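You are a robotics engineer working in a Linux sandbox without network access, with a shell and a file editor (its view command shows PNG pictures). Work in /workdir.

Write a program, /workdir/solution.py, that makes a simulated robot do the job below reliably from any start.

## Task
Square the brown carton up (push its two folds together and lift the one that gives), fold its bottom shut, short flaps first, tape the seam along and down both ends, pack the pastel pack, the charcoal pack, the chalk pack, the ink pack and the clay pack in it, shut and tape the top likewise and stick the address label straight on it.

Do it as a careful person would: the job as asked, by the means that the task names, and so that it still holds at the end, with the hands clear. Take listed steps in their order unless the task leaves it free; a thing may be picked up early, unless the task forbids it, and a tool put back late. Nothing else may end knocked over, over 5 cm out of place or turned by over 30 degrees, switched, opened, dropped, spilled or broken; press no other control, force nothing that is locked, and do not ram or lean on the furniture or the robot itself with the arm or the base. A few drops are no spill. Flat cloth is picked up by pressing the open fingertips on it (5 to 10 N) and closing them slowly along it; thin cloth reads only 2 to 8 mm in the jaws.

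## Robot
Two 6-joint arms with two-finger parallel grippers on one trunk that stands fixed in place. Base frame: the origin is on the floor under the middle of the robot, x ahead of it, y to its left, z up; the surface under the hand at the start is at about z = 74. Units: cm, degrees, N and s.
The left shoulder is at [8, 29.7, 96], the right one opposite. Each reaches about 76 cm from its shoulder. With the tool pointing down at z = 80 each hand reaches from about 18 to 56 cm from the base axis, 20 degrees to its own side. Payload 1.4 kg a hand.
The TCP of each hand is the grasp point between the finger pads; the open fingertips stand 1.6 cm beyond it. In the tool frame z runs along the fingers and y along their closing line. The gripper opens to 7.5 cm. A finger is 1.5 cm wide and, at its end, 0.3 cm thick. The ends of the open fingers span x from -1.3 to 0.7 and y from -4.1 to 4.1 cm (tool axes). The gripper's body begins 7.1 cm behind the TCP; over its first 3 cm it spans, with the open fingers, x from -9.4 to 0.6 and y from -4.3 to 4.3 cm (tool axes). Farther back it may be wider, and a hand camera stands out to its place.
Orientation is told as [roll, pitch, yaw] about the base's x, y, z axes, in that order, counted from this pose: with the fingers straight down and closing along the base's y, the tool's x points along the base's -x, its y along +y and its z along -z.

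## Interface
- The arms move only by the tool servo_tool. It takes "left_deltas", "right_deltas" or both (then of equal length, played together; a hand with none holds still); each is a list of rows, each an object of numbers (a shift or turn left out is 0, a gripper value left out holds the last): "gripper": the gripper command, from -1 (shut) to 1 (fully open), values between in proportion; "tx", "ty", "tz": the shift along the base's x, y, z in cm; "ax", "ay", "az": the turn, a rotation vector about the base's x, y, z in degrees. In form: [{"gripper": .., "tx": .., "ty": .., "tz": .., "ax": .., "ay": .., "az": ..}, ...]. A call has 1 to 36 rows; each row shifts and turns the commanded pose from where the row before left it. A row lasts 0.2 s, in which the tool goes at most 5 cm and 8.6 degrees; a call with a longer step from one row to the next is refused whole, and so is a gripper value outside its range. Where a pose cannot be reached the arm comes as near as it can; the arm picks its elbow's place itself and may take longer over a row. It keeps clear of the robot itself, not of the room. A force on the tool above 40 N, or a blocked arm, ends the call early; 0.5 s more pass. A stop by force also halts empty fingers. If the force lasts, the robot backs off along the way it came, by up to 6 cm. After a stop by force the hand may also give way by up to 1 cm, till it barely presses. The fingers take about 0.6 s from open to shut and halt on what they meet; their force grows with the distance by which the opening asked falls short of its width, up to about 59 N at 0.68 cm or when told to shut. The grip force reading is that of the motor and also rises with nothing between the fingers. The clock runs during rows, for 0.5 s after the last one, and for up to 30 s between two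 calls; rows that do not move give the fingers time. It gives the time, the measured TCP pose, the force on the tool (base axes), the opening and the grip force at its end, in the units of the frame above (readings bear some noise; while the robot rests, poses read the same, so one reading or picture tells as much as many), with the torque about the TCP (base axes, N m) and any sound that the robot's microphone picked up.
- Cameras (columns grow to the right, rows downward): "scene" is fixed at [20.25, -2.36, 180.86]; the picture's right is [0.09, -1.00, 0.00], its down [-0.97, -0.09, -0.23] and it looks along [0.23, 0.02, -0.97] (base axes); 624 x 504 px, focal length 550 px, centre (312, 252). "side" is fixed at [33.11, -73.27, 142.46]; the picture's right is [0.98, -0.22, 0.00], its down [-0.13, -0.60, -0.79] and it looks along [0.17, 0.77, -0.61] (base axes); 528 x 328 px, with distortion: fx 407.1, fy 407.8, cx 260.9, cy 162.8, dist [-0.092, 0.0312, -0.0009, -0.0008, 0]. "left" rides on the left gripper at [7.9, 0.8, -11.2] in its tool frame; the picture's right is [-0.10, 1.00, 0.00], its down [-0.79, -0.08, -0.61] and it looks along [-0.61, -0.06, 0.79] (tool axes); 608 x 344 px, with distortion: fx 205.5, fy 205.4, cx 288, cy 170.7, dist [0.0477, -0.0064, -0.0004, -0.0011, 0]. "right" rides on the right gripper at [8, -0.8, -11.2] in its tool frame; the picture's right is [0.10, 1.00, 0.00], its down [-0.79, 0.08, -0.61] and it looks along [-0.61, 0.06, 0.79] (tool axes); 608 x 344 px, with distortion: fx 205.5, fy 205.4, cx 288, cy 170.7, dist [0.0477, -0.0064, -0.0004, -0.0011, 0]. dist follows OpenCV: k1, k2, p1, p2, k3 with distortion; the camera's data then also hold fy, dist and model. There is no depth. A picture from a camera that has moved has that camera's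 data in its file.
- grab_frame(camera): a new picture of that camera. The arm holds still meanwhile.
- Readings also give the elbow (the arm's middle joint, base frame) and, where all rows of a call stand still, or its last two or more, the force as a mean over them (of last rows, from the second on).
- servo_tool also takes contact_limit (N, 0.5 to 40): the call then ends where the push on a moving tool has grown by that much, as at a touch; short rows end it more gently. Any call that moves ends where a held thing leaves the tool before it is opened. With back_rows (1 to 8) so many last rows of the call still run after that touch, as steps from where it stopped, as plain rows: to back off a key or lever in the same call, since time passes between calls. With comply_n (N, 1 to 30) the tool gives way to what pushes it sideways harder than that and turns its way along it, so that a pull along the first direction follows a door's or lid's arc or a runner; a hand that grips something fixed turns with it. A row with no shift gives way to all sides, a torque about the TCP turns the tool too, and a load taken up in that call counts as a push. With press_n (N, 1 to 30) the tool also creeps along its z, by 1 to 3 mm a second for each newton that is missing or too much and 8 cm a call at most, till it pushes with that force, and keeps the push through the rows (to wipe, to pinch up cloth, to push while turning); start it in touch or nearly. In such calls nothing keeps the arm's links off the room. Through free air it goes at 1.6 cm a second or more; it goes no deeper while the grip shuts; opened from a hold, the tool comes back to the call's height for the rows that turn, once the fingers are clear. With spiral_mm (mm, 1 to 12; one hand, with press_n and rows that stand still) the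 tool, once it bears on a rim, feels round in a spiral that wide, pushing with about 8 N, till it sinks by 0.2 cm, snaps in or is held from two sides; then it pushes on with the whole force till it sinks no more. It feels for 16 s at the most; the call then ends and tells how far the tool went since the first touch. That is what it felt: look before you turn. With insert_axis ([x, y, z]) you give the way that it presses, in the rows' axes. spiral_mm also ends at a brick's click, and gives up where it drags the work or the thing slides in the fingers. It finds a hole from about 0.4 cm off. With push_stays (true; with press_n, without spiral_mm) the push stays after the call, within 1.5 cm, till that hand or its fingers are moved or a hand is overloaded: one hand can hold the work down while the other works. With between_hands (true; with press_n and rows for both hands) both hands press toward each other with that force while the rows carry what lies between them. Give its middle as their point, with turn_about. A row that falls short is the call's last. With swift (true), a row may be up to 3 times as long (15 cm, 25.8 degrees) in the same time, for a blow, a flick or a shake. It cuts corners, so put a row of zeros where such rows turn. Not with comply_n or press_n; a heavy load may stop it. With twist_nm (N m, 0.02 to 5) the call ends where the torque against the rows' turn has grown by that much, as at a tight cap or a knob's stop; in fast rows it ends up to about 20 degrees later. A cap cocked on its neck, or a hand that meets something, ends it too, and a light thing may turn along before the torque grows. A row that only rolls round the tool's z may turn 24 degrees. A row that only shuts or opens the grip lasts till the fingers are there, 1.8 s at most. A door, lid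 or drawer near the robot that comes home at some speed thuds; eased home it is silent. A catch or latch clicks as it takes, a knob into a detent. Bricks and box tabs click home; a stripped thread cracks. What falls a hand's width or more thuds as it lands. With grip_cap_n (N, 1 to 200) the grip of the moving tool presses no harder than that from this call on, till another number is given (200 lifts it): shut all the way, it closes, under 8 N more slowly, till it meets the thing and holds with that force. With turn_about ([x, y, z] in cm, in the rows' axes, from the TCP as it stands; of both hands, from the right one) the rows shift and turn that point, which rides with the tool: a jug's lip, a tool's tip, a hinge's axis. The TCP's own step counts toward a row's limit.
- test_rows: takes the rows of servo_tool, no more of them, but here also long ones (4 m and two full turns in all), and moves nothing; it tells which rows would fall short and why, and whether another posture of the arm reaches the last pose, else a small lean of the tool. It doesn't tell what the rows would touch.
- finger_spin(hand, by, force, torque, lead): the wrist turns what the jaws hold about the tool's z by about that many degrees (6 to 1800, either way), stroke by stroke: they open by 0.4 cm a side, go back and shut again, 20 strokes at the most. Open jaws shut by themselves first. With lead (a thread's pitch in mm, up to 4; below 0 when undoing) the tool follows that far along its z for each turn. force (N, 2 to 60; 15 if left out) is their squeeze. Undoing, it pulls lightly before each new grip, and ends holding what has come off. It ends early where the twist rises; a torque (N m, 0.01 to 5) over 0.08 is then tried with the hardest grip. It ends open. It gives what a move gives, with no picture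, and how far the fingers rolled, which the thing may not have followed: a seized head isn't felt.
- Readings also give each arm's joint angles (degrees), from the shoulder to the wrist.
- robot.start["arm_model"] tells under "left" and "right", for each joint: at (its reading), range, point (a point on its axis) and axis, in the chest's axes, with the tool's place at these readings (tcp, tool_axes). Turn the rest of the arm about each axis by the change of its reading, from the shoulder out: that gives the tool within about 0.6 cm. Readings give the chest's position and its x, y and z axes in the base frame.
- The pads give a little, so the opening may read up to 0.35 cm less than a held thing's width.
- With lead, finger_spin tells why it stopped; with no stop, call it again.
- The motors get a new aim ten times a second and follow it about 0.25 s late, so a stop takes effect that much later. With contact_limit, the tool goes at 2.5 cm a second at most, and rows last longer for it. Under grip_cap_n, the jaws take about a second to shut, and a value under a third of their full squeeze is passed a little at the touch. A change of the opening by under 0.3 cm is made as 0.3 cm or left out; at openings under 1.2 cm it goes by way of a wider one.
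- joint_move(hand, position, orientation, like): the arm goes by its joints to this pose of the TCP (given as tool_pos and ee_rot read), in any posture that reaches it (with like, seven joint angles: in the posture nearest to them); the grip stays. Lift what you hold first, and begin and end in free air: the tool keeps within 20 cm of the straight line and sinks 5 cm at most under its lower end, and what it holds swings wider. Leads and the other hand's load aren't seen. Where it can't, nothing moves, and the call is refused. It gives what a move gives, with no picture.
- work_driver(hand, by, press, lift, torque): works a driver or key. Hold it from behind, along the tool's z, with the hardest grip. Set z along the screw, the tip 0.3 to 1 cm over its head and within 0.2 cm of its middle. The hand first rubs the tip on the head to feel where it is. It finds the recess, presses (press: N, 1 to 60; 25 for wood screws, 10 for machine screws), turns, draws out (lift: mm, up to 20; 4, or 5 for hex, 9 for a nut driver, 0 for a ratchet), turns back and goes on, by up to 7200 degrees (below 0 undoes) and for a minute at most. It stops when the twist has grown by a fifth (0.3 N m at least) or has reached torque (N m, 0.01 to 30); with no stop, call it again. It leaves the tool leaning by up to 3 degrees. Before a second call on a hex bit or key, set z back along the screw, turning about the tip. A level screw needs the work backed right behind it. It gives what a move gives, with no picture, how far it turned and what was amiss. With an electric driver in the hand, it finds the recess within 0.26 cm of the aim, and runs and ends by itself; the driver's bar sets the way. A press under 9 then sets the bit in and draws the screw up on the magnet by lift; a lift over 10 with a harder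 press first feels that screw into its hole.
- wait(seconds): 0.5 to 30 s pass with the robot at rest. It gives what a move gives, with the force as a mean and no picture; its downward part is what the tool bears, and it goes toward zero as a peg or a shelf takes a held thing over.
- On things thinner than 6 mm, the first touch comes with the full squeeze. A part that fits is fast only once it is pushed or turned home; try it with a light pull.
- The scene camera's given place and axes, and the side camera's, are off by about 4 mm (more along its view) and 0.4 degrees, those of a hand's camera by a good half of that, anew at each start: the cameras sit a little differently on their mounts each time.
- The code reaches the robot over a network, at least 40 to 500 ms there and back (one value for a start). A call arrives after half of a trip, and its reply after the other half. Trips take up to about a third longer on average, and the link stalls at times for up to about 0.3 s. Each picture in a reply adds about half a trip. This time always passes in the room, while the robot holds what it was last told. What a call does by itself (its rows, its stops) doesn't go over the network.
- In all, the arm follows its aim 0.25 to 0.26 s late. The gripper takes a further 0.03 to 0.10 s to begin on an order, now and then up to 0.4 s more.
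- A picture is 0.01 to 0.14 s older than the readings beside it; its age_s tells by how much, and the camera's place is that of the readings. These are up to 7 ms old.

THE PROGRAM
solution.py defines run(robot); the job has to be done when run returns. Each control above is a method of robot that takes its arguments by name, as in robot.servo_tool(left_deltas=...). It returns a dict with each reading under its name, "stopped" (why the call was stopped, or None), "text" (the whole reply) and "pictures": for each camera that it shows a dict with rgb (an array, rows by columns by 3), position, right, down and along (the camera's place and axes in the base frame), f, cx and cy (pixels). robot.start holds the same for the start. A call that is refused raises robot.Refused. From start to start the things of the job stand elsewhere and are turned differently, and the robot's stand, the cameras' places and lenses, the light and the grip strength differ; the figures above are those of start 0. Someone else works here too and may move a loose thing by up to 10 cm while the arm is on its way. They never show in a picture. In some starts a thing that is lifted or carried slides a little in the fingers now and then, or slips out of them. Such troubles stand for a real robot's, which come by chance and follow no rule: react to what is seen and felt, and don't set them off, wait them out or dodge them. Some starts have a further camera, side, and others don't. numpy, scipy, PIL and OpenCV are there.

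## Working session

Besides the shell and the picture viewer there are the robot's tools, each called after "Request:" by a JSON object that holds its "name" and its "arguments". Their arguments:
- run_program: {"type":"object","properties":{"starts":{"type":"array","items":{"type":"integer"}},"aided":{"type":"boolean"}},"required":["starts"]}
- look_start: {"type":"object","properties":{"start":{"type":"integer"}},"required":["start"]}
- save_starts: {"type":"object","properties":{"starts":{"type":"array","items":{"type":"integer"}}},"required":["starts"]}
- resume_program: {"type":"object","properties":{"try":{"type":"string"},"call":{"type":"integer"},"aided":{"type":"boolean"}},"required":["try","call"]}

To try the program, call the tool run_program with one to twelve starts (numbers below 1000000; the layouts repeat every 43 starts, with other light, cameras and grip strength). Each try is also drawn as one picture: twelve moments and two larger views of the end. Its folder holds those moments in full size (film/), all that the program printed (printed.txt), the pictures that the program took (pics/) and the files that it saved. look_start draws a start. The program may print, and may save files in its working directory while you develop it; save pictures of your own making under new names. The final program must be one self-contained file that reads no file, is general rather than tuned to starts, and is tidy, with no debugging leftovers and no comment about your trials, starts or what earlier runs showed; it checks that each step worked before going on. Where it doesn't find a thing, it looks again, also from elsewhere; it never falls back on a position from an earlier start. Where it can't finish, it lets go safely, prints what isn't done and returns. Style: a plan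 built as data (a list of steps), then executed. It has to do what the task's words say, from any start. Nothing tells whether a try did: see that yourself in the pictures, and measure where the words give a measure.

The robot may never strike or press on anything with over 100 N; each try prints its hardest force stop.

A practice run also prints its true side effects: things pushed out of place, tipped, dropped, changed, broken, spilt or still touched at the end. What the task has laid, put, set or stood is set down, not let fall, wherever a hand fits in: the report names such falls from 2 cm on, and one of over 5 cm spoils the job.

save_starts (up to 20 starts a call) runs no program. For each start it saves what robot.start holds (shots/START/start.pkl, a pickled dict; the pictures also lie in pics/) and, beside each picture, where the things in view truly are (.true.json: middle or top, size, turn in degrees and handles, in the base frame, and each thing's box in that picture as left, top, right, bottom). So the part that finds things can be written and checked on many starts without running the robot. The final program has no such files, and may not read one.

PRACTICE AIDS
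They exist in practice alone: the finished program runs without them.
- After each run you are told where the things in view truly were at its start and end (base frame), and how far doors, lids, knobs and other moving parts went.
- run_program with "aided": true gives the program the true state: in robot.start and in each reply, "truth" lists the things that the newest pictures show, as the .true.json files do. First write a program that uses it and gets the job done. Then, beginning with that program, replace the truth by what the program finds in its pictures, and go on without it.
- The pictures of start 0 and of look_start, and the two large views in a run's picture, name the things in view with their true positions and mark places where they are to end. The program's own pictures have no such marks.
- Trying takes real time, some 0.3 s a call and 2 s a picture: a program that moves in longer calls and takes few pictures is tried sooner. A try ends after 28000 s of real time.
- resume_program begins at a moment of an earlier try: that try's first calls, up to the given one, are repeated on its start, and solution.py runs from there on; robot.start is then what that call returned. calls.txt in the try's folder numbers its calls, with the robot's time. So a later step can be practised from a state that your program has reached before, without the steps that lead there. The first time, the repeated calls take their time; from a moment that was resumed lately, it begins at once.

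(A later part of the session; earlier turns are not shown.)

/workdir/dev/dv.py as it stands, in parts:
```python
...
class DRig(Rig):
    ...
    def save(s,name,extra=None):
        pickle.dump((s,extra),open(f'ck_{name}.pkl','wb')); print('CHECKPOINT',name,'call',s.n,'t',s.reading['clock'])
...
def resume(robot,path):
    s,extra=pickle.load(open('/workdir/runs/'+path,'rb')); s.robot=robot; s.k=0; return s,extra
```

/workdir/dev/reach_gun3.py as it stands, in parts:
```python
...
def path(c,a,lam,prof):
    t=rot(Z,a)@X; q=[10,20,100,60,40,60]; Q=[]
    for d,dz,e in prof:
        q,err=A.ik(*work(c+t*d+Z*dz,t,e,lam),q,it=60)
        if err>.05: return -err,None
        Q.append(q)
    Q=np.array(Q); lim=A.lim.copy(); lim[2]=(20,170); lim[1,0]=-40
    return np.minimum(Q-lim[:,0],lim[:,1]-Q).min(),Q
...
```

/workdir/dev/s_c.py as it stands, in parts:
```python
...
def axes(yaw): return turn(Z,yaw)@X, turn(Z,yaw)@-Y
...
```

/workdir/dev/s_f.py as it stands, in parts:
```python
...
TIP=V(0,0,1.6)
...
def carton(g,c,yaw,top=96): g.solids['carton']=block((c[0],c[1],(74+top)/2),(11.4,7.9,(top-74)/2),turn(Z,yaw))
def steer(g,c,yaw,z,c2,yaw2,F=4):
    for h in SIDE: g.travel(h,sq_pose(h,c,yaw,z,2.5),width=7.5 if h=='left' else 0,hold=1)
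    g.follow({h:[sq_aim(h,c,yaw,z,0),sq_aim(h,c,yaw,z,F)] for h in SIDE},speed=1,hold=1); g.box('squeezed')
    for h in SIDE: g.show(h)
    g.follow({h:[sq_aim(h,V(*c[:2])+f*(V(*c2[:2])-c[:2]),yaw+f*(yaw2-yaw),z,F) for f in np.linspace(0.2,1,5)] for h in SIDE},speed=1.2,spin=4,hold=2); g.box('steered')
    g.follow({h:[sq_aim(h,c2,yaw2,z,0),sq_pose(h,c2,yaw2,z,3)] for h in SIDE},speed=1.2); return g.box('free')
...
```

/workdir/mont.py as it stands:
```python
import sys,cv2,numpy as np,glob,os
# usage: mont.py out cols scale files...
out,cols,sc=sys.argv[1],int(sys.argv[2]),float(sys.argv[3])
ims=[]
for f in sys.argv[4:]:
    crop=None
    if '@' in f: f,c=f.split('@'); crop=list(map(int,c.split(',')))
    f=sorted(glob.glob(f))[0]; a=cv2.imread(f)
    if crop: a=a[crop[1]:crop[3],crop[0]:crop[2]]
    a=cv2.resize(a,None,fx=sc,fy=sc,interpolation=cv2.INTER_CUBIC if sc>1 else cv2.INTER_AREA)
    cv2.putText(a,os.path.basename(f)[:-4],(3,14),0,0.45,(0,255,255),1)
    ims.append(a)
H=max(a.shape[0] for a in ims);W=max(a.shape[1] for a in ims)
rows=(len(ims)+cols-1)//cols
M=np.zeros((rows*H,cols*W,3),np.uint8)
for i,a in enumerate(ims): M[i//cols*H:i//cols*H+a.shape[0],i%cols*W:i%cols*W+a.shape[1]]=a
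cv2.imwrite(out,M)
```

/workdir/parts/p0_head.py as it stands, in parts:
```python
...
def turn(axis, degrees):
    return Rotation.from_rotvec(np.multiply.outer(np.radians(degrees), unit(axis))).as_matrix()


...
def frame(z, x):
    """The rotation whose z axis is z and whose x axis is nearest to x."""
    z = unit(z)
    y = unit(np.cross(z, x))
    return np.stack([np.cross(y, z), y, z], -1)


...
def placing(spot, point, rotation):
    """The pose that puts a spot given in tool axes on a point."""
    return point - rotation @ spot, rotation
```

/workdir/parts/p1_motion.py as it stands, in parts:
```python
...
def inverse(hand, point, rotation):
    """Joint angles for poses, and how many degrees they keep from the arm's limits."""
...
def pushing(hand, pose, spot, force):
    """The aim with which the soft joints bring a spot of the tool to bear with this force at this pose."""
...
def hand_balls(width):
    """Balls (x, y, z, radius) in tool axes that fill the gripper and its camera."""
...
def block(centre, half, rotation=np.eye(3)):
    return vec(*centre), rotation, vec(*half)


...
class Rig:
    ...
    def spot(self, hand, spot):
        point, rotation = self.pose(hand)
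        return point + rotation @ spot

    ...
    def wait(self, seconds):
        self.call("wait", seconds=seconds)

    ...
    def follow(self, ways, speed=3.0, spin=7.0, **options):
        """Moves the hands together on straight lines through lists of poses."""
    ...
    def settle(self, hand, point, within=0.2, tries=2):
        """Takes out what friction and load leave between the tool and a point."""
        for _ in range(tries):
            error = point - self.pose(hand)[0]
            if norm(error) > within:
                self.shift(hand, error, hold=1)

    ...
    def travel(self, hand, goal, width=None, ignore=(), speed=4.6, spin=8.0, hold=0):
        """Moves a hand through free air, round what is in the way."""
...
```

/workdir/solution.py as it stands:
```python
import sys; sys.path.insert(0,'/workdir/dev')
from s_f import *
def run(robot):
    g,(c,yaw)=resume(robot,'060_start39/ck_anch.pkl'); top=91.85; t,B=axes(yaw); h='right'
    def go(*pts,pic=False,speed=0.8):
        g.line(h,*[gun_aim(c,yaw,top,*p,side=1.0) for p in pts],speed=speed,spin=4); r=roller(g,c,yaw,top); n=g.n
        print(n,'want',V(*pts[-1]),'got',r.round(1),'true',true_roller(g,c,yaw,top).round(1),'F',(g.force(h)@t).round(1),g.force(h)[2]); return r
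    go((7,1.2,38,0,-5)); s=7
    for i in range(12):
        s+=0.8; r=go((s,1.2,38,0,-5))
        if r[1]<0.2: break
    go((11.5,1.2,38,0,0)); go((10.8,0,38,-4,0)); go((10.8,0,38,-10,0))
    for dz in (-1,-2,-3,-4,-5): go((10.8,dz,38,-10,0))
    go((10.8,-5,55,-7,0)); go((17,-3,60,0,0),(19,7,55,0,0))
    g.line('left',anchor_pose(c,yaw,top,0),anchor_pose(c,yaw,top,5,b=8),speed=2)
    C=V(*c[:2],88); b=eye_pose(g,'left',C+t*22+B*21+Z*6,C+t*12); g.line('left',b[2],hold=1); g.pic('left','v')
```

Request:
{"name": "resume_program", "arguments": {"try": "060_start39", "call": 210, "aided": true}}

```text
start 39: the program ran to its end; ended at 341 s after 37 calls; force stops 0; side effects: parcel gun is still touched; picture: runs/063_start39/film.png
truly, at the start (base frame, cm): brown carton middle [33.1, 3.2, 74.2], turned -80.0 degrees; pastel pack middle [41.2, 26.0, 75.2], turned -178.0 degrees; brown carton inside top [28.7, 2.5, 81.8], turned -80.0 degrees; charcoal pack middle [30.7, 37.0, 75.1], turned 94.0 degrees; chalk pack middle [55.1, 13.8, 75.4], turned -60.0 degrees; ink pack middle [63.8, 33.4, 76.0], turned -92.0 degrees; clay pack middle [63.3, 2.5, 75.2], turned -75.0 degrees; address label middle [68.5, -21.7, 81.5], turned -100.0 degrees; brown carton front bottom flap middle [24.3, 1.8, 74.2], turned to 0.0 degrees (shut 90.0, open 0.0); brown carton left bottom flap middle [24.1, 5.3, 74.8], turned to 0.0 degrees (shut 90.0, open 0.0); brown carton back bottom flap middle [26.8, -13.0, 75.1], turned to 0.0 degrees (shut 90.0, open 0.0); brown carton left wall middle [32.5, 6.7, 74.8], turned to 2.0 degrees (shut 90.0, open 0.0); brown carton back wall middle [35.6, -11.5, 75.1], turned to 178.0 degrees (shut 90.0, open 0.0); brown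 carton right bottom flap middle [27.8, -16.4, 74.4], turned to -0.0 degrees (shut 90.0, open 0.0); brown carton right wall middle [36.2, -15.0, 74.4], turned to 2.0 degrees (shut 90.0, open 0.0); brown carton front top flap middle [41.8, 4.7, 74.2], turned to 0.0 degrees (shut 90.0, open 0.0)
truly, at the end (base frame, cm): brown carton middle [37.8, -7.4, 86.6], turned -31.0 degrees; pastel pack middle [41.2, 26.0, 75.2], turned -178.0 degrees; brown carton inside top [41.7, -0.8, 91.1], turned -31.0 degrees; charcoal pack middle [30.7, 37.0, 75.1], turned 94.0 degrees; chalk pack middle [55.1, 13.8, 75.4], turned -60.0 degrees; ink pack middle [63.8, 33.4, 76.0], turned -92.0 degrees; clay pack middle [63.3, 2.5, 75.2], turned -75.0 degrees; address label middle [68.5, -21.7, 81.5], turned -100.0 degrees; red tape gun middle [20.4, 13.2, 112.3], turned -39.0 degrees; brown carton left wall middle [32.4, 4.8, 86.6], turned to 87.6 degrees (shut 90.0, open 0.0); brown carton left bottom flap middle [35.6, 2.7, 90.9], turned to 95.8 degrees (shut 90.0, open 0.0); brown carton back bottom flap middle [44.3, 2.1, 91.7], turned to 90.4 degrees (shut 90.0, open 0.0); brown carton back wall middle [46.2, 5.4, 86.6], turned to 92.4 degrees (shut 90.0, open 0.0); brown carton left top flap middle [32.4, 4.8, 78.2], turned to -0.0 degrees (shut 90.0, open 0.0); brown carton front bottom flap middle [39.8, -4.2, 91.7], turned to 90.4 degrees (shut 90.0, open 0.0); brown carton back top flap middle [46.2, 5.3, 77.8], turned to 1.2 degrees (shut 90.0, open 0.0)
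truly, parts that move: brown carton front bottom flap turns from 90 (shut) to 0 (open) degrees: 0 at the start, 0 to 90.4 on the way, 90.4 at the end; brown carton left bottom flap turns from 90 (shut) to 0 (open) degrees: 0 at the start, 0 to 95.9 on the way, 95.8 at the end; brown carton back bottom flap turns from 90 (shut) to 0 (open) degrees: 0 at the start, 0 to 90.4 on the way, 90.4 at the end; brown carton left wall turns from 90 (shut) to 0 (open) degrees: 2 at the start, 2 to 87.6 on the way, 87.6 at the end; brown carton back wall turns from 90 (shut) to 0 (open) degrees: 178 at the start, 92.4 to 178 on the way, 92.4 at the end; brown carton right bottom flap turns from 90 (shut) to 0 (open) degrees: -0 at the start, -0 to 91.5 on the way, 91.5 at the end; brown carton right wall turns from 90 (shut) to 0 (open) degrees: 2 at the start, 2 to 87.6 on the way, 87.6 at the end; brown carton front top flap turns from 90 (shut) to 0 (open) degrees: 0 at the start, 0 to 0 on the way, 0 at the end
   SOUND [211] heard: rip
211 want [ 7.   1.2 38.   0.  -5. ] got [ 6.7  1.1  0.4 38.3] true [ 8.1  1.1 -1.7 40.2] F -0.3 3.3
213 want [ 7.8  1.2 38.   0.  -5. ] got [ 7.   1.1  0.2 37.1] true [ 8.5  1.  -1.9 39.3] F -1.7 3.0
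215 want [ 8.6  1.2 38.   0.  -5. ] got [ 7.3  1.2  0.1 36.4] true [ 8.7  1.  -2.  38.2] F -2.5 1.1
217 want [ 9.4  1.2 38.   0.  -5. ] got [ 8.1  1.2  0.2 36. ] true [ 9.4  1.1 -1.9 37.7] F -2.7 1.2
219 want [10.2  1.2 38.   0.  -5. ] got [ 9.   1.2  0.2 36.1] true [10.4  1.1 -2.1 38.1] F -2.8 1.4
221 want [11.   1.2 38.   0.  -5. ] got [ 9.9  1.2  0.2 36.4] true [11.5  1.1 -1.9 38.7] F -2.5 0.9
223 want [11.8  1.2 38.   0.  -5. ] got [13.  -2.4  0.1 41.4] true [14.5 -2.7 -1.5 43.2] F -2.2 -5.0
225 want [11.5  1.2 38.   0.   0. ] got [11.9 -1.3  0.1 38.7] true [13.4 -1.7 -1.4 40.4] F -0.9 -5.3
227 want [10.8  0.  38.  -4.   0. ] got [10.7 -1.   0.1 37.1] true [12.8 -1.4 -1.8 39.5] F 4.0 -2.6
229 want [ 10.8   0.   38.  -10.    0. ] got [ 9.6 -0.7 -0.  35.8] true [11.7 -1.3 -1.9 38.8] F 8.3 -4.2
   SOUND [231] heard: rip
231 want [ 10.8  -1.   38.  -10.    0. ] got [ 9.1 -1.1 -0.2 35.3] true [11.6 -1.8 -2.1 38.8] F 8.8 -1.7
   SOUND [233] heard: rip
233 want [ 10.8  -2.   38.  -10.    0. ] got [ 9.1 -1.7 -0.2 35.6] true [11.5 -2.4 -2.4 38.7] F 7.8 -2.0
235 want [ 10.8  -3.   38.  -10.    0. ] got [ 9.1 -2.3 -0.2 35.8] true [11.5 -3.  -2.4 39.4] F 7.1 -2.1
237 want [ 10.8  -4.   38.  -10.    0. ] got [ 9.1 -3.1 -0.2 35.8] true [11.5 -3.8 -2.4 39.6] F 7.4 -1.6
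   SOUND [239] heard: rip
239 want [ 10.8  -5.   38.  -10.    0. ] got [ 9.1 -4.1 -0.2 35.9] true [11.5 -4.7 -2.4 39.6] F 6.9 -2.2
   SOUND [241] heard: snap
241 want [10.8 -5.  55.  -7.   0. ] got [ 9.3 -5.1 -0.  51.2] true [11.8 -5.4 -1.7 54.3] F 8.4 -2.8
243 want [19.  7. 55.  0.  0.] got [19.7  6.1  0.8 57. ] true [22.   5.7 -0.8 59.8] F -1.9 -6.5
```

View /workdir/runs/063_start39/p01_v_left.png

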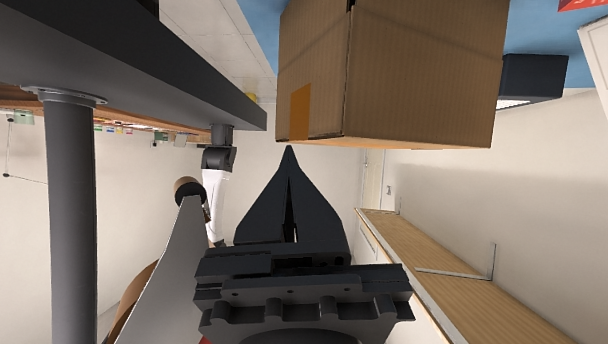

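```bash
cd /workdir; ls runs/063_start39/film; python3 mont.py v/a.png 2 3 runs/063_start39/film/$(ls runs/063_start39/film | tail -1)@230,170,430,370 runs/063_start39/p01_v_left.png@240,0,440,200
```

```text
00_306s.png
01_306s.png
02_306s.png
03_306s.png
04_306s.png
05_323s.png
06_323s.png
07_341s.png
08_341s.png
09_341s.png
10_341s.png
11_341s.png
```

View /workdir/v/a.png

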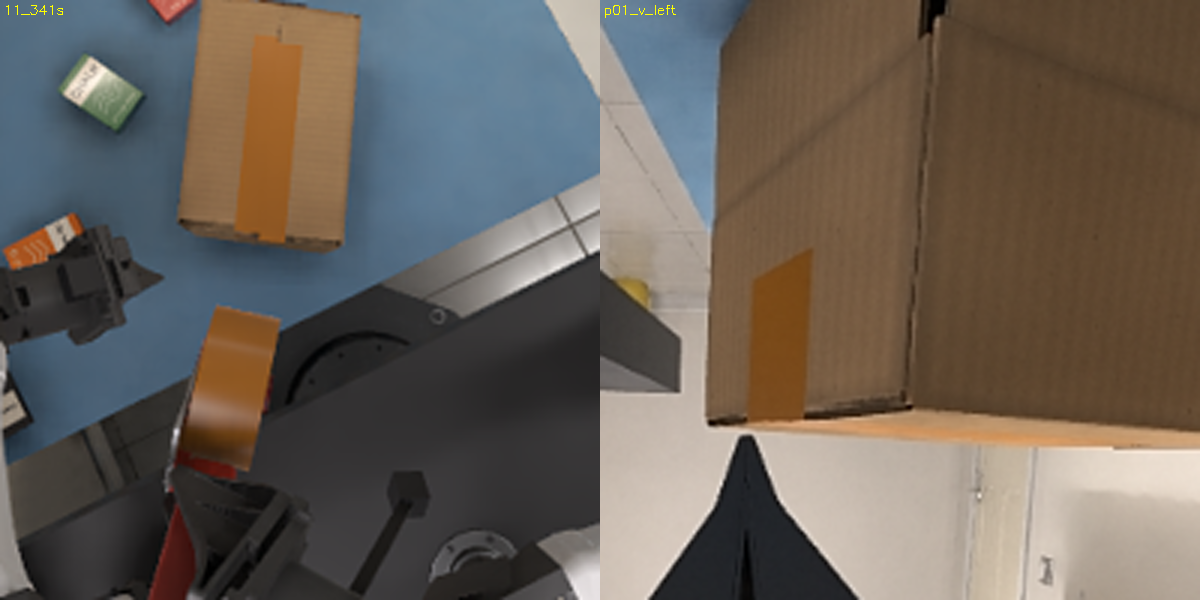

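```bash
cd /workdir
cat runs/052_start39/solution.py; cat > /tmp/t2.py <<'E'
import sys; sys.path.insert(0,'/workdir/dev')
from s_f import *
g=DRig.__new__(DRig); g.solids={"table": block((80, 0, TABLE - 5), (70, 120, 5)), "mount": block((-5, 0, 86), (20, 45, 3))}; g.load={h:np.zeros((0,4)) for h in SIDE}
def piv(h,c,yaw,z,phi,rho,lean=52,out=0):
    A,B=axes(yaw); a=A*SIDE[h]
    R=turn(A,-phi)@frame(-a*sin(lean)-Z*cos(lean),a)@turn(Z,rho*SIDE[h])
    return placing(TIP,V(*c[:2],z)+a*(11.6+out),R)
for cx in (37,42,47):
  for h in ('left',):
    for lean in (45,55):
      for rho in (0,-40,40,-70,70):
        s=''
        for z in (82.3,90):
          for phi in (-10,10,30,50,70,90):
            P=piv(h,V(cx,0),95,z,phi,rho,lean); q,m=inverse(h,*P); b=hand_balls(0); A=axes(95)[0]*SIDE[h]
            pts=P[0]+b[:,:3]@P[1].T; cl=((pts-V(cx,0,0))@A-11.4-b[:,3])[b[:,2]<-2].min()
            s+='%4d'%m
          s+=' |'
        print(cx,h,lean,rho,s,'cl %.1f'%cl, P[1][:,2].round(1),P[1][:,0].round(1))
E
python3 /tmp/t2.py
```

```text
import sys; sys.path.insert(0,'/workdir/dev')
from s_f import *
def run(robot):
    g,(c,yaw)=resume(robot,'051_start39/ck_down.pkl'); top=91.85; t,B=axes(yaw); h='right'
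    g.aim['right']=gun_aim(c,yaw,top,16,-5,75,0,0,side=0.5); g.reading=robot.start; g.n=245
    g.line(h,gun_aim(c,yaw,top,17,6,60),speed=1.5); c,yaw=g.box('up'); carton(g,c,yaw,92); g.pic('left','a')
    G=(V(40.7,-42.5,76.9),turn(Z,52))
    g.travel(h,carrying(shifted(compose(G,FLIPPED),Z*8),FLIPPED)); put_gun(g,G,FLIPPED); g.pic('scene'); c,yaw=g.box('gun down'); carton(g,c,yaw,92)
    g.solids['gun']=block(G[0]+G[1]@V(9,1.5,0),(16,6.5,2.9),G[1])
    g.save('taped',(c,yaw))
    t,B=axes(yaw); C=V(*c[:2],88)
    look(g,'left',C+t*27+B*10+Z*12,C+t*11)
    look(g,'right',C-t*24-B*16+Z*10,C-t*11)
37 left 45 0   43  35  18   5 -34 -64 |  41  45  27  11   0 -52 | cl -0.4 [ 0.8 -0.6 -0. ] [ 0.6  0.8 -0. ]
37 left 45 -40   42  42  24   9 -21 -62 |  40  49  33  17   2 -38 | cl 0.2 [ 0.8 -0.6 -0. ] [ 0.5  0.6 -0.6]
37 left 45 40   17  18  12   1 -45 -65 |  17  18  16   5 -14 -59 | cl 0.2 [ 0.8 -0.6 -0. ] [0.5 0.6 0.6]
37 left 45 -70   42  44  27  12 -14 -59 |  40  48  35  19   5 -29 | cl 1.3 [ 0.8 -0.6 -0. ] [ 0.2  0.3 -0.9]
37 left 45 70  -14 -13 -15 -21 -47 -63 | -14 -13 -15 -21 -30 -59 | cl 1.3 [ 0.8 -0.6 -0. ] [0.2 0.3 0.9]
37 left 55 0   33  32  16   5 -38 -64 |  33  39  24   9   0 -52 | cl 0.9 [ 0.6 -0.8 -0. ] [ 0.8  0.6 -0. ]
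37 left 55 -40   32  38  23  10 -24 -60 |  32  38  30  15   3 -37 | cl 1.2 [ 0.6 -0.8 -0. ] [ 0.6  0.5 -0.6]
37 left 55 40   15  16  10  -7 -46 -63 |  15  16  13   3 -20 -57 | cl 1.2 [ 0.6 -0.8 -0. ] [0.6 0.5 0.6]
37 left 55 -70   32  37  26  13 -15 -54 |  32  37  33  19   6 -25 | cl 2.1 [ 0.6 -0.8 -0. ] [ 0.3  0.2 -0.9]
37 left 55 70  -16 -15 -18 -24 -46 -60 | -16 -15 -18 -24 -32 -55 | cl 2.1 [ 0.6 -0.8 -0. ] [0.3 0.2 0.9]
42 left 45 0   42  48  29  16 -17 -49 |  36  49  37  20   9 -34 | cl -0.4 [ 0.8 -0.6 -0. ] [ 0.6  0.8 -0. ]
42 left 45 -40   42  48  36  20  -6 -44 |  33  48  44  26  12 -23 | cl 0.2 [ 0.8 -0.6 -0. ] [ 0.5  0.6 -0.6]
42 left 45 40   13  15  13   7 -26 -50 |  13  15  13   7  -1 -41 | cl 0.2 [ 0.8 -0.6 -0. ] [0.5 0.6 0.6]
42 left 45 -70   42  47  39  23   0 -40 |  33  47  46  29  15 -16 | cl 1.3 [ 0.8 -0.6 -0. ] [ 0.2  0.3 -0.9]
42 left 45 70  -17 -16 -18 -24 -32 -49 | -17 -16 -18 -24 -32 -42 | cl 1.3 [ 0.8 -0.6 -0. ] [0.2 0.3 0.9]
42 left 55 0   33  38  28  16 -19 -48 |  33  38  34  19   9 -32 | cl 0.9 [ 0.6 -0.8 -0. ] [ 0.8  0.6 -0. ]
42 left 55 -40   32  37  35  21  -8 -42 |  32  37  41  25  13 -21 | cl 1.2 [ 0.6 -0.8 -0. ] [ 0.6  0.5 -0.6]
42 left 55 40   13  13  10   5 -27 -48 |  13  13  10   5  -4 -38 | cl 1.2 [ 0.6 -0.8 -0. ] [0.6 0.5 0.6]
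42 left 55 -70   32  36  39  25  -1 -36 |  32  36  41  29  17 -13 | cl 2.1 [ 0.6 -0.8 -0. ] [ 0.3  0.2 -0.9]
42 left 55 70  -18 -18 -21 -26 -33 -46 | -18 -18 -21 -26 -33 -42 | cl 2.1 [ 0.6 -0.8 -0. ] [0.3 0.2 0.9]
47 left 45 0   42  48  41  27  -4 -35 |  28  48  48  31  19 -21 | cl -0.4 [ 0.8 -0.6 -0. ] [ 0.6  0.8 -0. ]
47 left 45 -40   39  47  48  32   4 -30 |  25  47  54  37  23 -12 | cl 0.2 [ 0.8 -0.6 -0. ] [ 0.5  0.6 -0.6]
47 left 45 40   11  12  10   5 -12 -37 |  11  12  10   5  -2 -26 | cl 0.2 [ 0.8 -0.6 -0. ] [0.5 0.6 0.6]
47 left 45 -70   38  47  52  35   9 -26 |  24  47  52  40  26  -6 | cl 1.3 [ 0.8 -0.6 -0. ] [ 0.2  0.3 -0.9]
47 left 45 70  -20 -19 -21 -26 -33 -42 | -20 -19 -21 -26 -33 -42 | cl 1.3 [ 0.8 -0.6 -0. ] [0.2 0.3 0.9]
47 left 55 0   32  37  40  28  -5 -33 |  32  37  43  30  16 -19 | cl 0.9 [ 0.6 -0.8 -0. ] [ 0.8  0.6 -0. ]
47 left 55 -40   32  37  41  33   3 -28 |  32  37  41  37  25 -10 | cl 1.2 [ 0.6 -0.8 -0. ] [ 0.6  0.5 -0.6]
47 left 55 40   11  11   8   3 -12 -34 |  11  11   8   3  -3 -24 | cl 1.2 [ 0.6 -0.8 -0. ] [0.6 0.5 0.6]
47 left 55 -70   32  36  40  37   9 -22 |  32  36  40  41  28  -4 | cl 2.1 [ 0.6 -0.8 -0. ] [ 0.3  0.2 -0.9]
47 left 55 70  -20 -20 -23 -28 -34 -42 | -20 -20 -23 -28 -34 -42 | cl 2.1 [ 0.6 -0.8 -0. ] [0.3 0.2 0.9]
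```

```bash
cd /workdir; cat > dev/s_g.py <<'E'
from s_f import *
def piv(h,c,yaw,z,phi,out=0,rho=-30,lean=54):
    A,B=axes(yaw); a=A*SIDE[h]
    R=turn(A,-phi)@frame(-a*sin(lean)-Z*cos(lean),a)@turn(Z,rho*SIDE[h])
    return placing(TIP,V(*c[:2],z)+a*(11.7+out),R)
def piv_aim(h,c,yaw,z,phi,F,up=0): return pushing(h,piv(h,c,yaw,z,phi),TIP,-axes(yaw)[0]*SIDE[h]*F+up*Z)
def flip(g,c,yaw,z=82.2,F=6):
    for h in SIDE: g.travel(h,piv(h,c,yaw,z,-10,2.5),width=0,hold=1)
    for h in SIDE: g.settle(h,piv(h,c,yaw,z,-10,2.5)[0],0.2,1)
    def both(*a,**k):
        g.follow({h:[piv_aim(h,*x) for x in a] for h in SIDE},**k); g.box(str(a[-1][2:])); print('     tips',[(g.spot(h,TIP)-V(*c[:2],0)).round(1) for h in SIDE])
    both((c,yaw,z,-10,0),(c,yaw,z,-10,F),speed=1,hold=1); g.pic('scene')
    both((c,yaw,z+8,-10,F,0.5),speed=1.2,hold=1); g.pic('scene')
    for phi in (20,45,65): both((c,yaw,z+8,phi,F,0.5),spin=5,hold=2); g.pic('scene')
    g.wait(2); g.box('waited'); g.save('hung',(c,yaw))
    both((c,yaw,87,65,F),speed=0.8); both((c,yaw,85,45,F),speed=0.8); both((c,yaw,83,30,F),speed=0.8); g.pic('scene')
    g.follow({h:[piv(h,c,yaw,83,30),piv(h,c,yaw,83,30,3)] for h in SIDE},speed=1.2); return g.box('free')
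E
cat > solution.py <<'E'
import sys; sys.path.insert(0,'/workdir/dev')
from s_g import *
def run(robot):
    g,(c,yaw)=resume(robot,'052_start39/ck_taped.pkl')
    g.solids['wall']=block((50,54,120),(80,10,60))
    c,yaw=steer(g,c,yaw,86,V(42,0),96); carton(g,c,yaw,92); g.save('turned',(c,yaw))
    flip(g,c,yaw)
E
```

```text
(no output)
```

Request:
{"name": "resume_program", "arguments": {"try": "052_start39", "call": 255, "aided": true}}

```text
start 39: the program crashed; ended at 361 s after 9 calls; force stops 0; side effects: none; picture: runs/064_start39/film.png
truly, at the start (base frame, cm): brown carton middle [33.1, 3.2, 74.2], turned -80.0 degrees; pastel pack middle [41.2, 26.0, 75.2], turned -178.0 degrees; brown carton inside top [28.7, 2.5, 81.8], turned -80.0 degrees; charcoal pack middle [30.7, 37.0, 75.1], turned 94.0 degrees; chalk pack middle [55.1, 13.8, 75.4], turned -60.0 degrees; ink pack middle [63.8, 33.4, 76.0], turned -92.0 degrees; clay pack middle [63.3, 2.5, 75.2], turned -75.0 degrees; address label middle [68.5, -21.7, 81.5], turned -100.0 degrees; brown carton front bottom flap middle [24.3, 1.8, 74.2], turned to 0.0 degrees (shut 90.0, open 0.0); brown carton left bottom flap middle [24.1, 5.3, 74.8], turned to 0.0 degrees (shut 90.0, open 0.0); brown carton back bottom flap middle [26.8, -13.0, 75.1], turned to 0.0 degrees (shut 90.0, open 0.0); brown carton left wall middle [32.5, 6.7, 74.8], turned to 2.0 degrees (shut 90.0, open 0.0); brown carton back wall middle [35.6, -11.5, 75.1], turned to 178.0 degrees (shut 90.0, open 0.0); brown carton right bottom flap middle [27.8, -16.4, 74.4], turned to -0.0 degrees (shut 90.0, open 0.0); brown carton right wall middle [36.2, -15.0, 74.4], turned to 2.0 degrees (shut 90.0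, open 0.0); brown carton front top flap middle [41.8, 4.7, 74.2], turned to 0.0 degrees (shut 90.0, open 0.0)
truly, at the end (base frame, cm): brown carton middle [32.4, -2.6, 86.6], turned -71.0 degrees; pastel pack middle [41.2, 26.0, 75.2], turned -178.0 degrees; brown carton inside top [39.7, -0.1, 91.1], turned -71.0 degrees; charcoal pack middle [30.7, 37.0, 75.1], turned 94.0 degrees; chalk pack middle [55.1, 13.8, 75.4], turned -60.0 degrees; ink pack middle [63.8, 33.4, 76.0], turned -92.0 degrees; clay pack middle [63.3, 2.5, 75.2], turned -75.0 degrees; address label middle [68.5, -21.7, 81.5], turned -100.0 degrees; brown carton right wall middle [43.4, -11.0, 86.6], turned to 87.5 degrees (shut 90.0, open 0.0); brown carton left wall middle [36.2, 10.2, 86.6], turned to 87.5 degrees (shut 90.0, open 0.0); brown carton left top flap middle [36.2, 10.2, 78.2], turned to -0.0 degrees (shut 90.0, open 0.0); brown carton right top flap middle [43.3, -10.9, 78.2], turned to 1.2 degrees (shut 90.0, open 0.0); brown carton right bottom flap middle [42.3, -7.3, 91.2], turned to 91.4 degrees (shut 90.0, open 0.0); brown carton left bottom flap middle [37.2, 6.5, 91.0], turned to 95.6 degrees (shut 90.0, open 0.0); brown carton front bottom flap middle [36.0, -1.4, 91.7], turned to 90.4 degrees (shut 90.0, open 0.0); brown carton back bottom flap middle [43.5, 0.6, 91.7], turned to 90.3 degrees (shut 90.0, open 0.0)
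truly, parts that move: brown carton front bottom flap turns from 90 (shut) to 0 (open) degrees: 0 at the start, -1.1 to 90.5 on the way, 90.4 at the end; brown carton left bottom flap turns from 90 (shut) to 0 (open) degrees: 0 at the start, -9.2 to 162.9 on the way, 95.6 at the end; brown carton back bottom flap turns from 90 (shut) to 0 (open) degrees: 0 at the start, -1.1 to 90.4 on the way, 90.3 at the end; brown carton left wall turns from 90 (shut) to 0 (open) degrees: 2 at the start, 2 to 135 on the way, 87.5 at the end; brown carton back wall turns from 90 (shut) to 0 (open) degrees: 178 at the start, 45 to 178 on the way, 92.5 at the end; brown carton right bottom flap turns from 90 (shut) to 0 (open) degrees: -0 at the start, -0 to 157.6 on the way, 91.4 at the end; brown carton right wall turns from 90 (shut) to 0 (open) degrees: 2 at the start, 2 to 92.4 on the way, 87.5 at the end; brown carton front top flap turns from 90 (shut) to 0 (open) degrees: 0 at the start, -1.4 to 0 on the way, -1.4 at the end
squeezed c [42.2 -1.1 86.7] yaw 145.0 axis [[0.0, 0.0, 1.0]] shear 87.6 bb90 fb90 lb96 rb92 F [-5.  5.  1.] [ 7. -2.  1.]
[259]  l t351.8 p[31.5  6.3 86.6] e[-1.9  1.7 -2.5] r[ 6.  3. -0.] m27 F[-5.2  5.3  1.2] w7.5
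[259]  r t351.8 p[ 52.2 -10.3  86.2] e[ 1.8 -1.7 -0.7] r[-2. -3. -2.] m31 F[ 6.7 -1.7  0.8] w0.0
steered c [39.8 -0.4 86.6] yaw 109.0 axis [[0.0, 0.0, 1.0]] shear 87.6 bb90 lb96 rb91 F [-4.  2.  0.] [ 4. -3. -1.]
free c [39.8 -0.4 86.6] yaw 109.0 axis [[0.0, 0.0, 1.0]] shear 87.5 bb90 lb96 rb91 F [-1. -1.  1.] [-2.  1. -1.]
CHECKPOINT turned call 263 t 357.8
Traceback (most recent call last):
  File "solution.py", line 7, in run
    flip(g,c,yaw)
    ~~~~^^^^^^^^^
  File "/workdir/dev/s_g.py", line 8, in flip
    for h in SIDE: g.travel(h,piv(h,c,yaw,z,-10,2.5),width=0,hold=1)
                   ~~~~~~~~^^^^^^^^^^^^^^^^^^^^^^^^^^^^^^^^^^^^^^^^^
  File "/workdir/parts/p1_motion.py", line 222, in travel
    way = self.route(hand, goal, None if width is None else max(width, self.width(hand)), ignore)
  File "/workdir/dev/dv.py", line 20, in route
    w=Rig.route(s,h,goal,width,ignore); q=np.array([np.interp(np.linspace(0,3,31),range(4),j) for j in w.T]).T; c=s.clearance(h,q,width,ignore)
  File "/workdir/parts/p1_motion.py", line 199, in route
    raise Failed(f"the {hand} arm cannot reach {goal[0].round()}")
dv.Failed: the right arm cannot reach [ 45. -15.  83.]
```

```bash
cd /workdir; cat > /tmp/t3.py <<'E'
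import sys; sys.path.insert(0,'/workdir/dev')
from s_g import *
for yaw in (90,100,109):
 for h in SIDE:
  for rho in (-30,0,30): print(yaw,h,rho,[inverse(h,*piv(h,V(40,0),yaw,z,phi,2.5,rho=rho))[0].round() for z,phi in ((82,-10),(90,65))])
E
python3 /tmp/t3.py
```

```text
90 left -30 [array([  5.,  38., 100.,  45.,  35., -52.]), array([  8.,   3., 161., -53.,  44., -55.])]
90 left 0 [array([  6.,  33., 106.,  43.,  35., -80.]), array([ 10.,   7., 165., -62.,  45., -84.])]
90 left 30 [array([   5.,   29.,  113.,   40.,   35., -111.]), array([   9.,   17.,  167.,  -73.,   44., -115.])]
90 right -30 [array([  5.,  38., 100.,  45.,  35., -52.]), array([  8.,   3., 161., -53.,  44., -55.])]
90 right 0 [array([  6.,  33., 106.,  43.,  35., -80.]), array([ 10.,   7., 165., -62.,  45., -84.])]
90 right 30 [array([   5.,   29.,  113.,   40.,   35., -111.]), array([   9.,   17.,  167.,  -73.,   44., -115.])]
100 left -30 [array([  5.,  27., 119.,  23.,  36., -35.]), array([ 18.,  -4., 170., -60.,  62., -47.])]
100 left 0 [array([  6.,  22., 125.,  21.,  36., -62.]), array([ 21.,   4., 174., -72.,  65., -76.])]
100 left 30 [array([  7.,  18., 131.,  17.,  37., -91.]), array([  20.,   18.,  176.,  -88.,   65., -106.])]
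100 right -30 [array([  6.,  51.,  78.,  67.,  37., -67.]), array([  4.,   9., 149., -39.,  30., -65.])]
100 right 0 [array([  6.,  45.,  86.,  64.,  37., -96.]), array([  4.,  12., 153., -46.,  31., -95.])]
100 right 30 [array([   5.,   41.,   93.,   62.,   37., -127.]), array([   3.,   18.,  155.,  -53.,   30., -126.])]
109 left -30 [array([  6.,  18., 134.,   3.,  39., -18.]), array([ 31.,  -9., 175., -62.,  83., -41.])]
109 left 0 [array([  9.,  14., 139.,   1.,  40., -45.]), array([ 35.,   2., 178., -76.,  88., -70.])]
109 left 30 [array([ 10.,  10., 145.,  -2.,  41., -73.]), array([  36.,   20.,  180.,  -96.,   88., -100.])]
109 right -30 [array([  8.,  64.,  52.,  88.,  39., -78.]), array([  2.,  16., 135., -18.,  21., -80.])]
109 right 0 [array([   7.,   57.,   63.,   84.,   39., -108.]), array([   2.,   17.,  140.,  -24.,   21., -110.])]
109 right 30 [array([   6.,   53.,   73.,   80.,   40., -140.]), array([   1.,   21.,  141.,  -28.,   21., -142.])]
```

```bash
cd /workdir; cat > dev/s_g.py <<'E'
from s_f import *
def piv(h,c,yaw,z,phi,out=0,rho=-30,lean=54):
    A,B=axes(yaw); a=A*SIDE[h]
    R=turn(A,-phi)@frame(-a*sin(lean)-Z*cos(lean),a)@turn(Z,rho*SIDE[h])
    return placing(TIP,V(*c[:2],z)+a*(11.7+out),R)
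def piv_aim(h,c,yaw,z,phi,F,up=0): return pushing(h,piv(h,c,yaw,z,phi),TIP,-axes(yaw)[0]*SIDE[h]*F+up*Z)
def flip(g,c,yaw,z=82.2,F=6):
    for h in SIDE: g.travel(h,piv(h,c,yaw,z,10,2.5),width=0,hold=1)
    for h in SIDE: g.settle(h,piv(h,c,yaw,z,10,2.5)[0],0.2,1)
    def both(*a,**k):
        g.follow({h:[piv_aim(h,*x) for x in a] for h in SIDE},**k); g.box(str(a[-1][2:])); print('     tips',[(g.spot(h,TIP)-V(*c[:2],0)).round(1) for h in SIDE])
    both((c,yaw,z,10,0),(c,yaw,z,10,F),speed=1,hold=1); g.pic('scene')
    c,yaw=V(43,0),90
    both((c,yaw,z+0.5,-10,F),speed=1,hold=1)
    both((c,yaw,z+8,-10,F,0.5),speed=1.2,hold=1); g.pic('scene')
    for phi in (20,45,65): both((c,yaw,z+8,phi,F,0.5),spin=5,hold=2); g.pic('scene')
    g.wait(2); g.box('waited'); g.save('hung',(c,yaw))
    both((c,yaw,87,65,F),speed=0.8); both((c,yaw,85,45,F),speed=0.8); both((c,yaw,83,30,F),speed=0.8); g.pic('scene')
    g.follow({h:[piv(h,c,yaw,83,30),piv(h,c,yaw,83,30,3)] for h in SIDE},speed=1.2); return g.box('free')
E
cat > solution.py <<'E'
import sys; sys.path.insert(0,'/workdir/dev')
from s_g import *
def run(robot):
    g,(c,yaw)=resume(robot,'064_start39/ck_turned.pkl')
    flip(g,c,yaw)
E
```

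```text
(no output)
```

Request:
{"name": "resume_program", "arguments": {"try": "064_start39", "call": 263, "aided": true}}

```text
start 39: the program ran to its end; ended at 391 s after 32 calls; force stops 0; side effects: parcel back top is still touched; picture: runs/065_start39/film.png
truly, at the start (base frame, cm): brown carton middle [33.1, 3.2, 74.2], turned -80.0 degrees; pastel pack middle [41.2, 26.0, 75.2], turned -178.0 degrees; brown carton inside top [28.7, 2.5, 81.8], turned -80.0 degrees; charcoal pack middle [30.7, 37.0, 75.1], turned 94.0 degrees; chalk pack middle [55.1, 13.8, 75.4], turned -60.0 degrees; ink pack middle [63.8, 33.4, 76.0], turned -92.0 degrees; clay pack middle [63.3, 2.5, 75.2], turned -75.0 degrees; address label middle [68.5, -21.7, 81.5], turned -100.0 degrees; brown carton front bottom flap middle [24.3, 1.8, 74.2], turned to 0.0 degrees (shut 90.0, open 0.0); brown carton left bottom flap middle [24.1, 5.3, 74.8], turned to 0.0 degrees (shut 90.0, open 0.0); brown carton back bottom flap middle [26.8, -13.0, 75.1], turned to 0.0 degrees (shut 90.0, open 0.0); brown carton left wall middle [32.5, 6.7, 74.8], turned to 2.0 degrees (shut 90.0, open 0.0); brown carton back wall middle [35.6, -11.5, 75.1], turned to 178.0 degrees (shut 90.0, open 0.0); brown carton right bottom flap middle [27.8, -16.4, 74.4], turned to -0.0 degrees (shut 90.0, open 0.0); brown carton right wall middle [36.2, -15.0, 74.4], turned to 2.0 degrees (shut 90.0, open 0.0); brown carton front top flap middle [41.8, 4.7, 74.2], turned to 0.0 degrees (shut 90.0, open 0.0)
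truly, at the end (base frame, cm): brown carton middle [39.9, -1.8, 75.2], turned -101.0 degrees; pastel pack middle [41.2, 26.0, 75.2], turned -178.0 degrees; brown carton inside top [36.2, -1.5, 83.2], turned -101.0 degrees; charcoal pack middle [30.7, 37.0, 75.1], turned 94.0 degrees; chalk pack middle [55.1, 13.8, 75.4], turned -60.0 degrees; ink pack middle [63.8, 33.4, 76.0], turned -92.0 degrees; clay pack middle [63.3, 2.5, 75.2], turned -75.0 degrees; address label middle [68.5, -21.7, 81.5], turned -100.0 degrees; brown carton left wall middle [42.6, 8.3, 83.4], turned to 87.6 degrees (shut 90.0, open 0.0); brown carton back top flap middle [49.7, -5.1, 89.3], turned to 4.2 degrees (shut 90.0, open 0.0); brown carton right top flap middle [46.7, -15.0, 81.5], turned to 2.4 degrees (shut 90.0, open 0.0); brown carton back wall middle [41.0, -3.5, 90.4], turned to 92.5 degrees (shut 90.0, open 0.0); brown carton right wall middle [38.4, -13.6, 82.2], turned to 87.6 degrees (shut 90.0, open 0.0); brown carton left bottom flap middle [37.6, 5.4, 83.4], turned to 94.0 degrees (shut 90.0, open 0.0); brown carton left top flap middle [50.9, 6.7, 82.6], turned to 1.3 degrees (shut 90.0, open 0.0); brown carton right bottom flap middle [34.6, -9.0, 83.0], turned to 90.7 degrees (shut 90.0, open 0.0)
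truly, parts that move: brown carton front bottom flap turns from 90 (shut) to 0 (open) degrees: 0 at the start, 0 to 90.4 on the way, 90.4 at the end; brown carton left bottom flap turns from 90 (shut) to 0 (open) degrees: 0 at the start, 0 to 95.6 on the way, 94 at the end; brown carton back bottom flap turns from 90 (shut) to 0 (open) degrees: 0 at the start, 0 to 90.3 on the way, 90.3 at the end; brown carton left wall turns from 90 (shut) to 0 (open) degrees: 2 at the start, 2 to 87.6 on the way, 87.6 at the end; brown carton back wall turns from 90 (shut) to 0 (open) degrees: 178 at the start, 92.4 to 178 on the way, 92.5 at the end; brown carton right bottom flap turns from 90 (shut) to 0 (open) degrees: -0 at the start, -0 to 91.5 on the way, 90.7 at the end; brown carton right wall turns from 90 (shut) to 0 (open) degrees: 2 at the start, 2 to 87.6 on the way, 87.6 at the end; brown carton front top flap turns from 90 (shut) to 0 (open) degrees: 0 at the start, 0 to 0.8 on the way, 0.8 at the end
(82.2, 10, 6) c [39.6 -0.2 86.6] yaw 109.0 axis [[0.0, 0.0, 1.0]] shear 87.6 lb96 rb91 F [-4.  5.  1.] [ 4. -4. -1.]
     tips [array([-4.1, 10.8, 82.4]), array([  3.2, -10.9,  81.9])]
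(82.7, -10, 6) c [42.8  0.2 86.7] yaw 88.0 axis [[0.0, 0.0, 1.0]] shear 87.6 fb90 lb96 rb91 F [-3.  5.  0.] [ 2. -5. -2.]
     tips [array([ 0.3, 11.5, 82.8]), array([ -0.8, -11.3,  82. ])]
(90.2, -10, 6, 0.5) c [42.5  0.8 92.2] yaw 90.0 axis [[0.01, 0.14, 0.99]] shear 87.5 fb90 lb96 rb91 F [-0.  4. -2.] [-1. -4. -2.]
     tips [array([-0.2, 11.6, 88.4]), array([ -0.8, -11.4,  89.1])]
(90.2, 20, 6, 0.5) c [40.8  0.6 93.1] yaw 89.0 axis [[-0.5, 0.16, 0.85]] shear 87.5 fb90 lb96 rb91 F [ 4.  6. -0.] [ 3. -7. -1.]
     tips [array([-0. , 11.4, 89.8]), array([ -0.2, -11.6,  90.2])]
(90.2, 45, 6, 0.5) c [37.6 -0.3 81.8] yaw 87.0 axis [[-1.0, 0.06, 0.0]] shear 87.6 bb90 lb94 rb91 F [ 3.  0. -2.] [ 2.  0. -0.]
     tips [array([-0.6, 10. , 90.6]), array([-0.8, -9.9, 91. ])]
(90.2, 65, 6, 0.5) c [37.4 -0.6 81.8] yaw 87.0 axis [[-1.0, 0.06, 0.0]] shear 87.6 bb90 lb94 rb91 F [-1.  1.  2.] [ 2. -1.  2.]
     tips [array([-0.9,  9.6, 91.8]), array([-1.1, -9.7, 91.9])]
waited c [37.4 -0.6 81.8] yaw 87.0 axis [[-1.0, 0.06, 0.0]] shear 87.6 bb90 lb94 rb91 F [1. 1. 2.] [ 0. -1.  2.]
CHECKPOINT hung call 286 t 383.5
(87, 65, 6) c [38.  -0.8 82.2] yaw 86.0 axis [[-1.0, 0.06, 0.06]] shear 87.6 bb90 lb94 rb91 F [0. 3. 6.] [ 0. -1.  4.]
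     tips [array([ 0.2,  9.3, 90.6]), array([-0.5, -9.7, 89.3])]
(85, 45, 6) c [38.6 -1.  82.2] yaw 86.0 axis [[-0.99, 0.07, 0.09]] shear 87.6 bb90 lb94 rb91 F [-1.  3.  5.] [-1. -2.  5.]
     tips [array([ 1.8,  9.4, 89.8]), array([ 1.1, -9.2, 89.3])]
(83, 30, 6) c [38.8 -1.2 82.2] yaw 86.0 axis [[-0.99, 0.07, 0.09]] shear 87.6 lb94 rb91 F [-2.  0.  1.] [-3. -1.  8.]
     tips [array([-0.4,  9.9, 84.4]), array([ 2. , -8.4, 89.4])]
free c [40.4 -2.6 82.8] yaw 79.0 axis [[-0.98, 0.19, 0.09]] shear 87.6 bt4 lb94 rb91 rt2 F [-2. -1. -0.] [-2.  4. 10.]
```

```bash
cd /workdir; cat >> dev/s_g.py <<'E'
def spit(c,yaw,z,tilt,dl,roll,F,out=0,rho=-50,lean=52):
    A,B=axes(yaw); a=A*cos(tilt)+Z*sin(tilt); up=Z*cos(tilt)-A*sin(tilt); m=V(*c[:2],z)
    zt=-a*cos(dl)-up*sin(dl); L=placing(TIP,m+a*(11.4+0.6*sin(dl)+out),frame(zt,up)@turn(Z,-roll))
    Ar=axes(min(yaw,95))[0]
    R=placing(TIP,m-a*(11.7+out),turn(Ar,-10)@frame(Ar*sin(lean)-Z*cos(lean),-Ar)@turn(Z,-rho))
    w=0.45*Z*(F>0)
    return {'left':pushing('left',L,TIP,-a*F+w),'right':pushing('right',R,TIP,a*F+w)}
def flip2(g,c,yaw,z=84.8,F=12):
    for h,P in spit(c,yaw,z,0,36,0,0,2.5).items():
        g.travel(h,P,width=7.5 if h=='left' else 0,hold=1); g.settle(h,P[0],0.2,1)
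    def both(*a,**k):
        P=[spit(*x) for x in a]
        g.follow({h:[p[h] for p in P] for h in SIDE},**k); g.box(str(a[-1][2:])); print('     tips',[(g.spot(h,TIP)-V(*c[:2],0)).round(1) for h in SIDE])
    both((c,yaw,z,0,36,0,0),(c,yaw,z,0,36,0,F),speed=1,hold=1); g.pic('scene')
    c,yaw=V(42,0),88
    both((c,yaw,z+1,0,36,0,F),speed=1,hold=1)
    both((c,yaw,91,13,0,0,F),speed=1.2,spin=4,hold=1); g.pic('scene')
    for r in (0,60,120): both(*[(c,yaw,91,13,0,r+d,F) for d in (20,40,60)],spin=6); g.pic('scene')
    both((c,yaw,85,0,36,180,F),speed=1.2,spin=4); both((c,yaw,165.85-z-0.3,0,36,180,F),speed=0.8,hold=1); g.pic('scene')
    both((c,yaw,165.85-z,0,36,180,0),(c,yaw,165.85-z,0,36,180,0,3),speed=1.2); return g.box('free')
E
cat > /tmp/t3.py <<'E'
import sys; sys.path.insert(0,'/workdir/dev')
from s_g import *
for cx in (36,42,48):
  for a in [(109,84.8,0,36,0,12),(88,85.8,0,36,0,12),(88,91,13,0,0,12),(88,91,13,0,60,12),(88,91,13,0,120,12),(88,91,13,0,180,12),(88,85,0,36,180,12),(88,81,0,36,180,12)]:
    P=spit(V(cx,0),*a); print(cx,a,[(inverse(h,*P[h])[0].round(),int(inverse(h,*P[h])[1])) for h in SIDE])
E
python3 /tmp/t3.py
```

```text
36 (109, 84.8, 0, 36, 0, 12) [(array([  9.,  12., 159., -28.,  39., 117.]), 1), (array([ 13.,  26., 112.,  28.,  29., -30.]), 27)]
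36 (88, 85.8, 0, 36, 0, 12) [(array([  4.,  28., 124.,  28.,  31.,  90.]), 28), (array([ 13.,  12., 128.,  11.,  33., -20.]), 31)]
36 (88, 91, 13, 0, 0, 12) [(array([  3.,  29., 122.,  37.,  16.,  82.]), 13), (array([ 14.,   8., 125.,  16.,  32., -19.]), 30)]
36 (88, 91, 13, 0, 60, 12) [(array([  4.,  19., 132.,  35.,  14., 117.]), 0), (array([ 14.,   8., 125.,  16.,  32., -19.]), 30)]
36 (88, 91, 13, 0, 120, 12) [(array([   6.,   10.,  131.,   35.,   11., -117.]), 1), (array([ 14.,   8., 125.,  16.,  32., -19.]), 30)]
36 (88, 91, 13, 0, 180, 12) [(array([  7.,  14., 120.,  38.,  10., -81.]), 7), (array([ 14.,   8., 125.,  16.,  32., -19.]), 30)]
36 (88, 85, 0, 36, 180, 12) [(array([ 14.,  16., 123.,  25.,  27., -75.]), 25), (array([ 13.,  13., 129.,   9.,  33., -20.]), 31)]
36 (88, 81, 0, 36, 180, 12) [(array([ 14.,  22., 126.,  16.,  27., -75.]), 25), (array([ 13.,  20., 132.,  -1.,  33., -20.]), 31)]
42 (109, 84.8, 0, 36, 0, 12) [(array([  7.,  20., 144., -20.,  38., 117.]), 1), (array([ 13.,  37.,  94.,  38.,  29., -32.]), 27)]
42 (88, 85.8, 0, 36, 0, 12) [(array([  5.,  37., 107.,  36.,  31.,  89.]), 28), (array([ 12.,  23., 113.,  18.,  32., -22.]), 30)]
42 (88, 91, 13, 0, 0, 12) [(array([  3.,  39., 105.,  45.,  16.,  82.]), 13), (array([ 12.,  20., 109.,  22.,  31., -21.]), 29)]
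42 (88, 91, 13, 0, 60, 12) [(array([  4.,  29., 116.,  41.,  14., 117.]), 1), (array([ 12.,  20., 109.,  22.,  31., -21.]), 29)]
42 (88, 91, 13, 0, 120, 12) [(array([   6.,   22.,  115.,   42.,   11., -117.]), 0), (array([ 12.,  20., 109.,  22.,  31., -21.]), 29)]
42 (88, 91, 13, 0, 180, 12) [(array([  6.,  26., 103.,  46.,  10., -84.]), 7), (array([ 12.,  20., 109.,  22.,  31., -21.]), 29)]
42 (88, 85, 0, 36, 180, 12) [(array([ 13.,  28., 106.,  34.,  27., -78.]), 24), (array([ 12.,  24., 113.,  16.,  32., -22.]), 30)]
42 (88, 81, 0, 36, 180, 12) [(array([ 13.,  32., 109.,  26.,  27., -78.]), 24), (array([ 12.,  30., 116.,   8.,  32., -22.]), 30)]
48 (109, 84.8, 0, 36, 0, 12) [(array([  7.,  28., 129., -12.,  38., 117.]), 0), (array([ 12.,  51.,  70.,  50.,  29., -34.]), 26)]
48 (88, 85.8, 0, 36, 0, 12) [(array([ 5., 48., 87., 46., 31., 89.]), 28), (array([ 11.,  35.,  94.,  26.,  32., -24.]), 29)]
48 (88, 91, 13, 0, 0, 12) [(array([ 4., 50., 84., 54., 16., 82.]), 13), (array([ 11.,  32.,  91.,  30.,  30., -23.]), 28)]
48 (88, 91, 13, 0, 60, 12) [(array([  4.,  40.,  98.,  49.,  14., 117.]), 1), (array([ 11.,  32.,  91.,  30.,  30., -23.]), 28)]
48 (88, 91, 13, 0, 120, 12) [(array([   6.,   34.,   97.,   50.,   11., -117.]), 1), (array([ 11.,  32.,  91.,  30.,  30., -23.]), 28)]
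48 (88, 91, 13, 0, 180, 12) [(array([  6.,  39.,  83.,  56.,  10., -86.]), 7), (array([ 11.,  32.,  91.,  30.,  30., -23.]), 28)]
48 (88, 85, 0, 36, 180, 12) [(array([ 12.,  40.,  86.,  44.,  26., -80.]), 24), (array([ 11.,  36.,  95.,  25.,  32., -24.]), 29)]
48 (88, 81, 0, 36, 180, 12) [(array([ 12.,  44.,  89.,  37.,  26., -80.]), 24), (array([ 11.,  40.,  98.,  18.,  32., -24.]), 29)]
```

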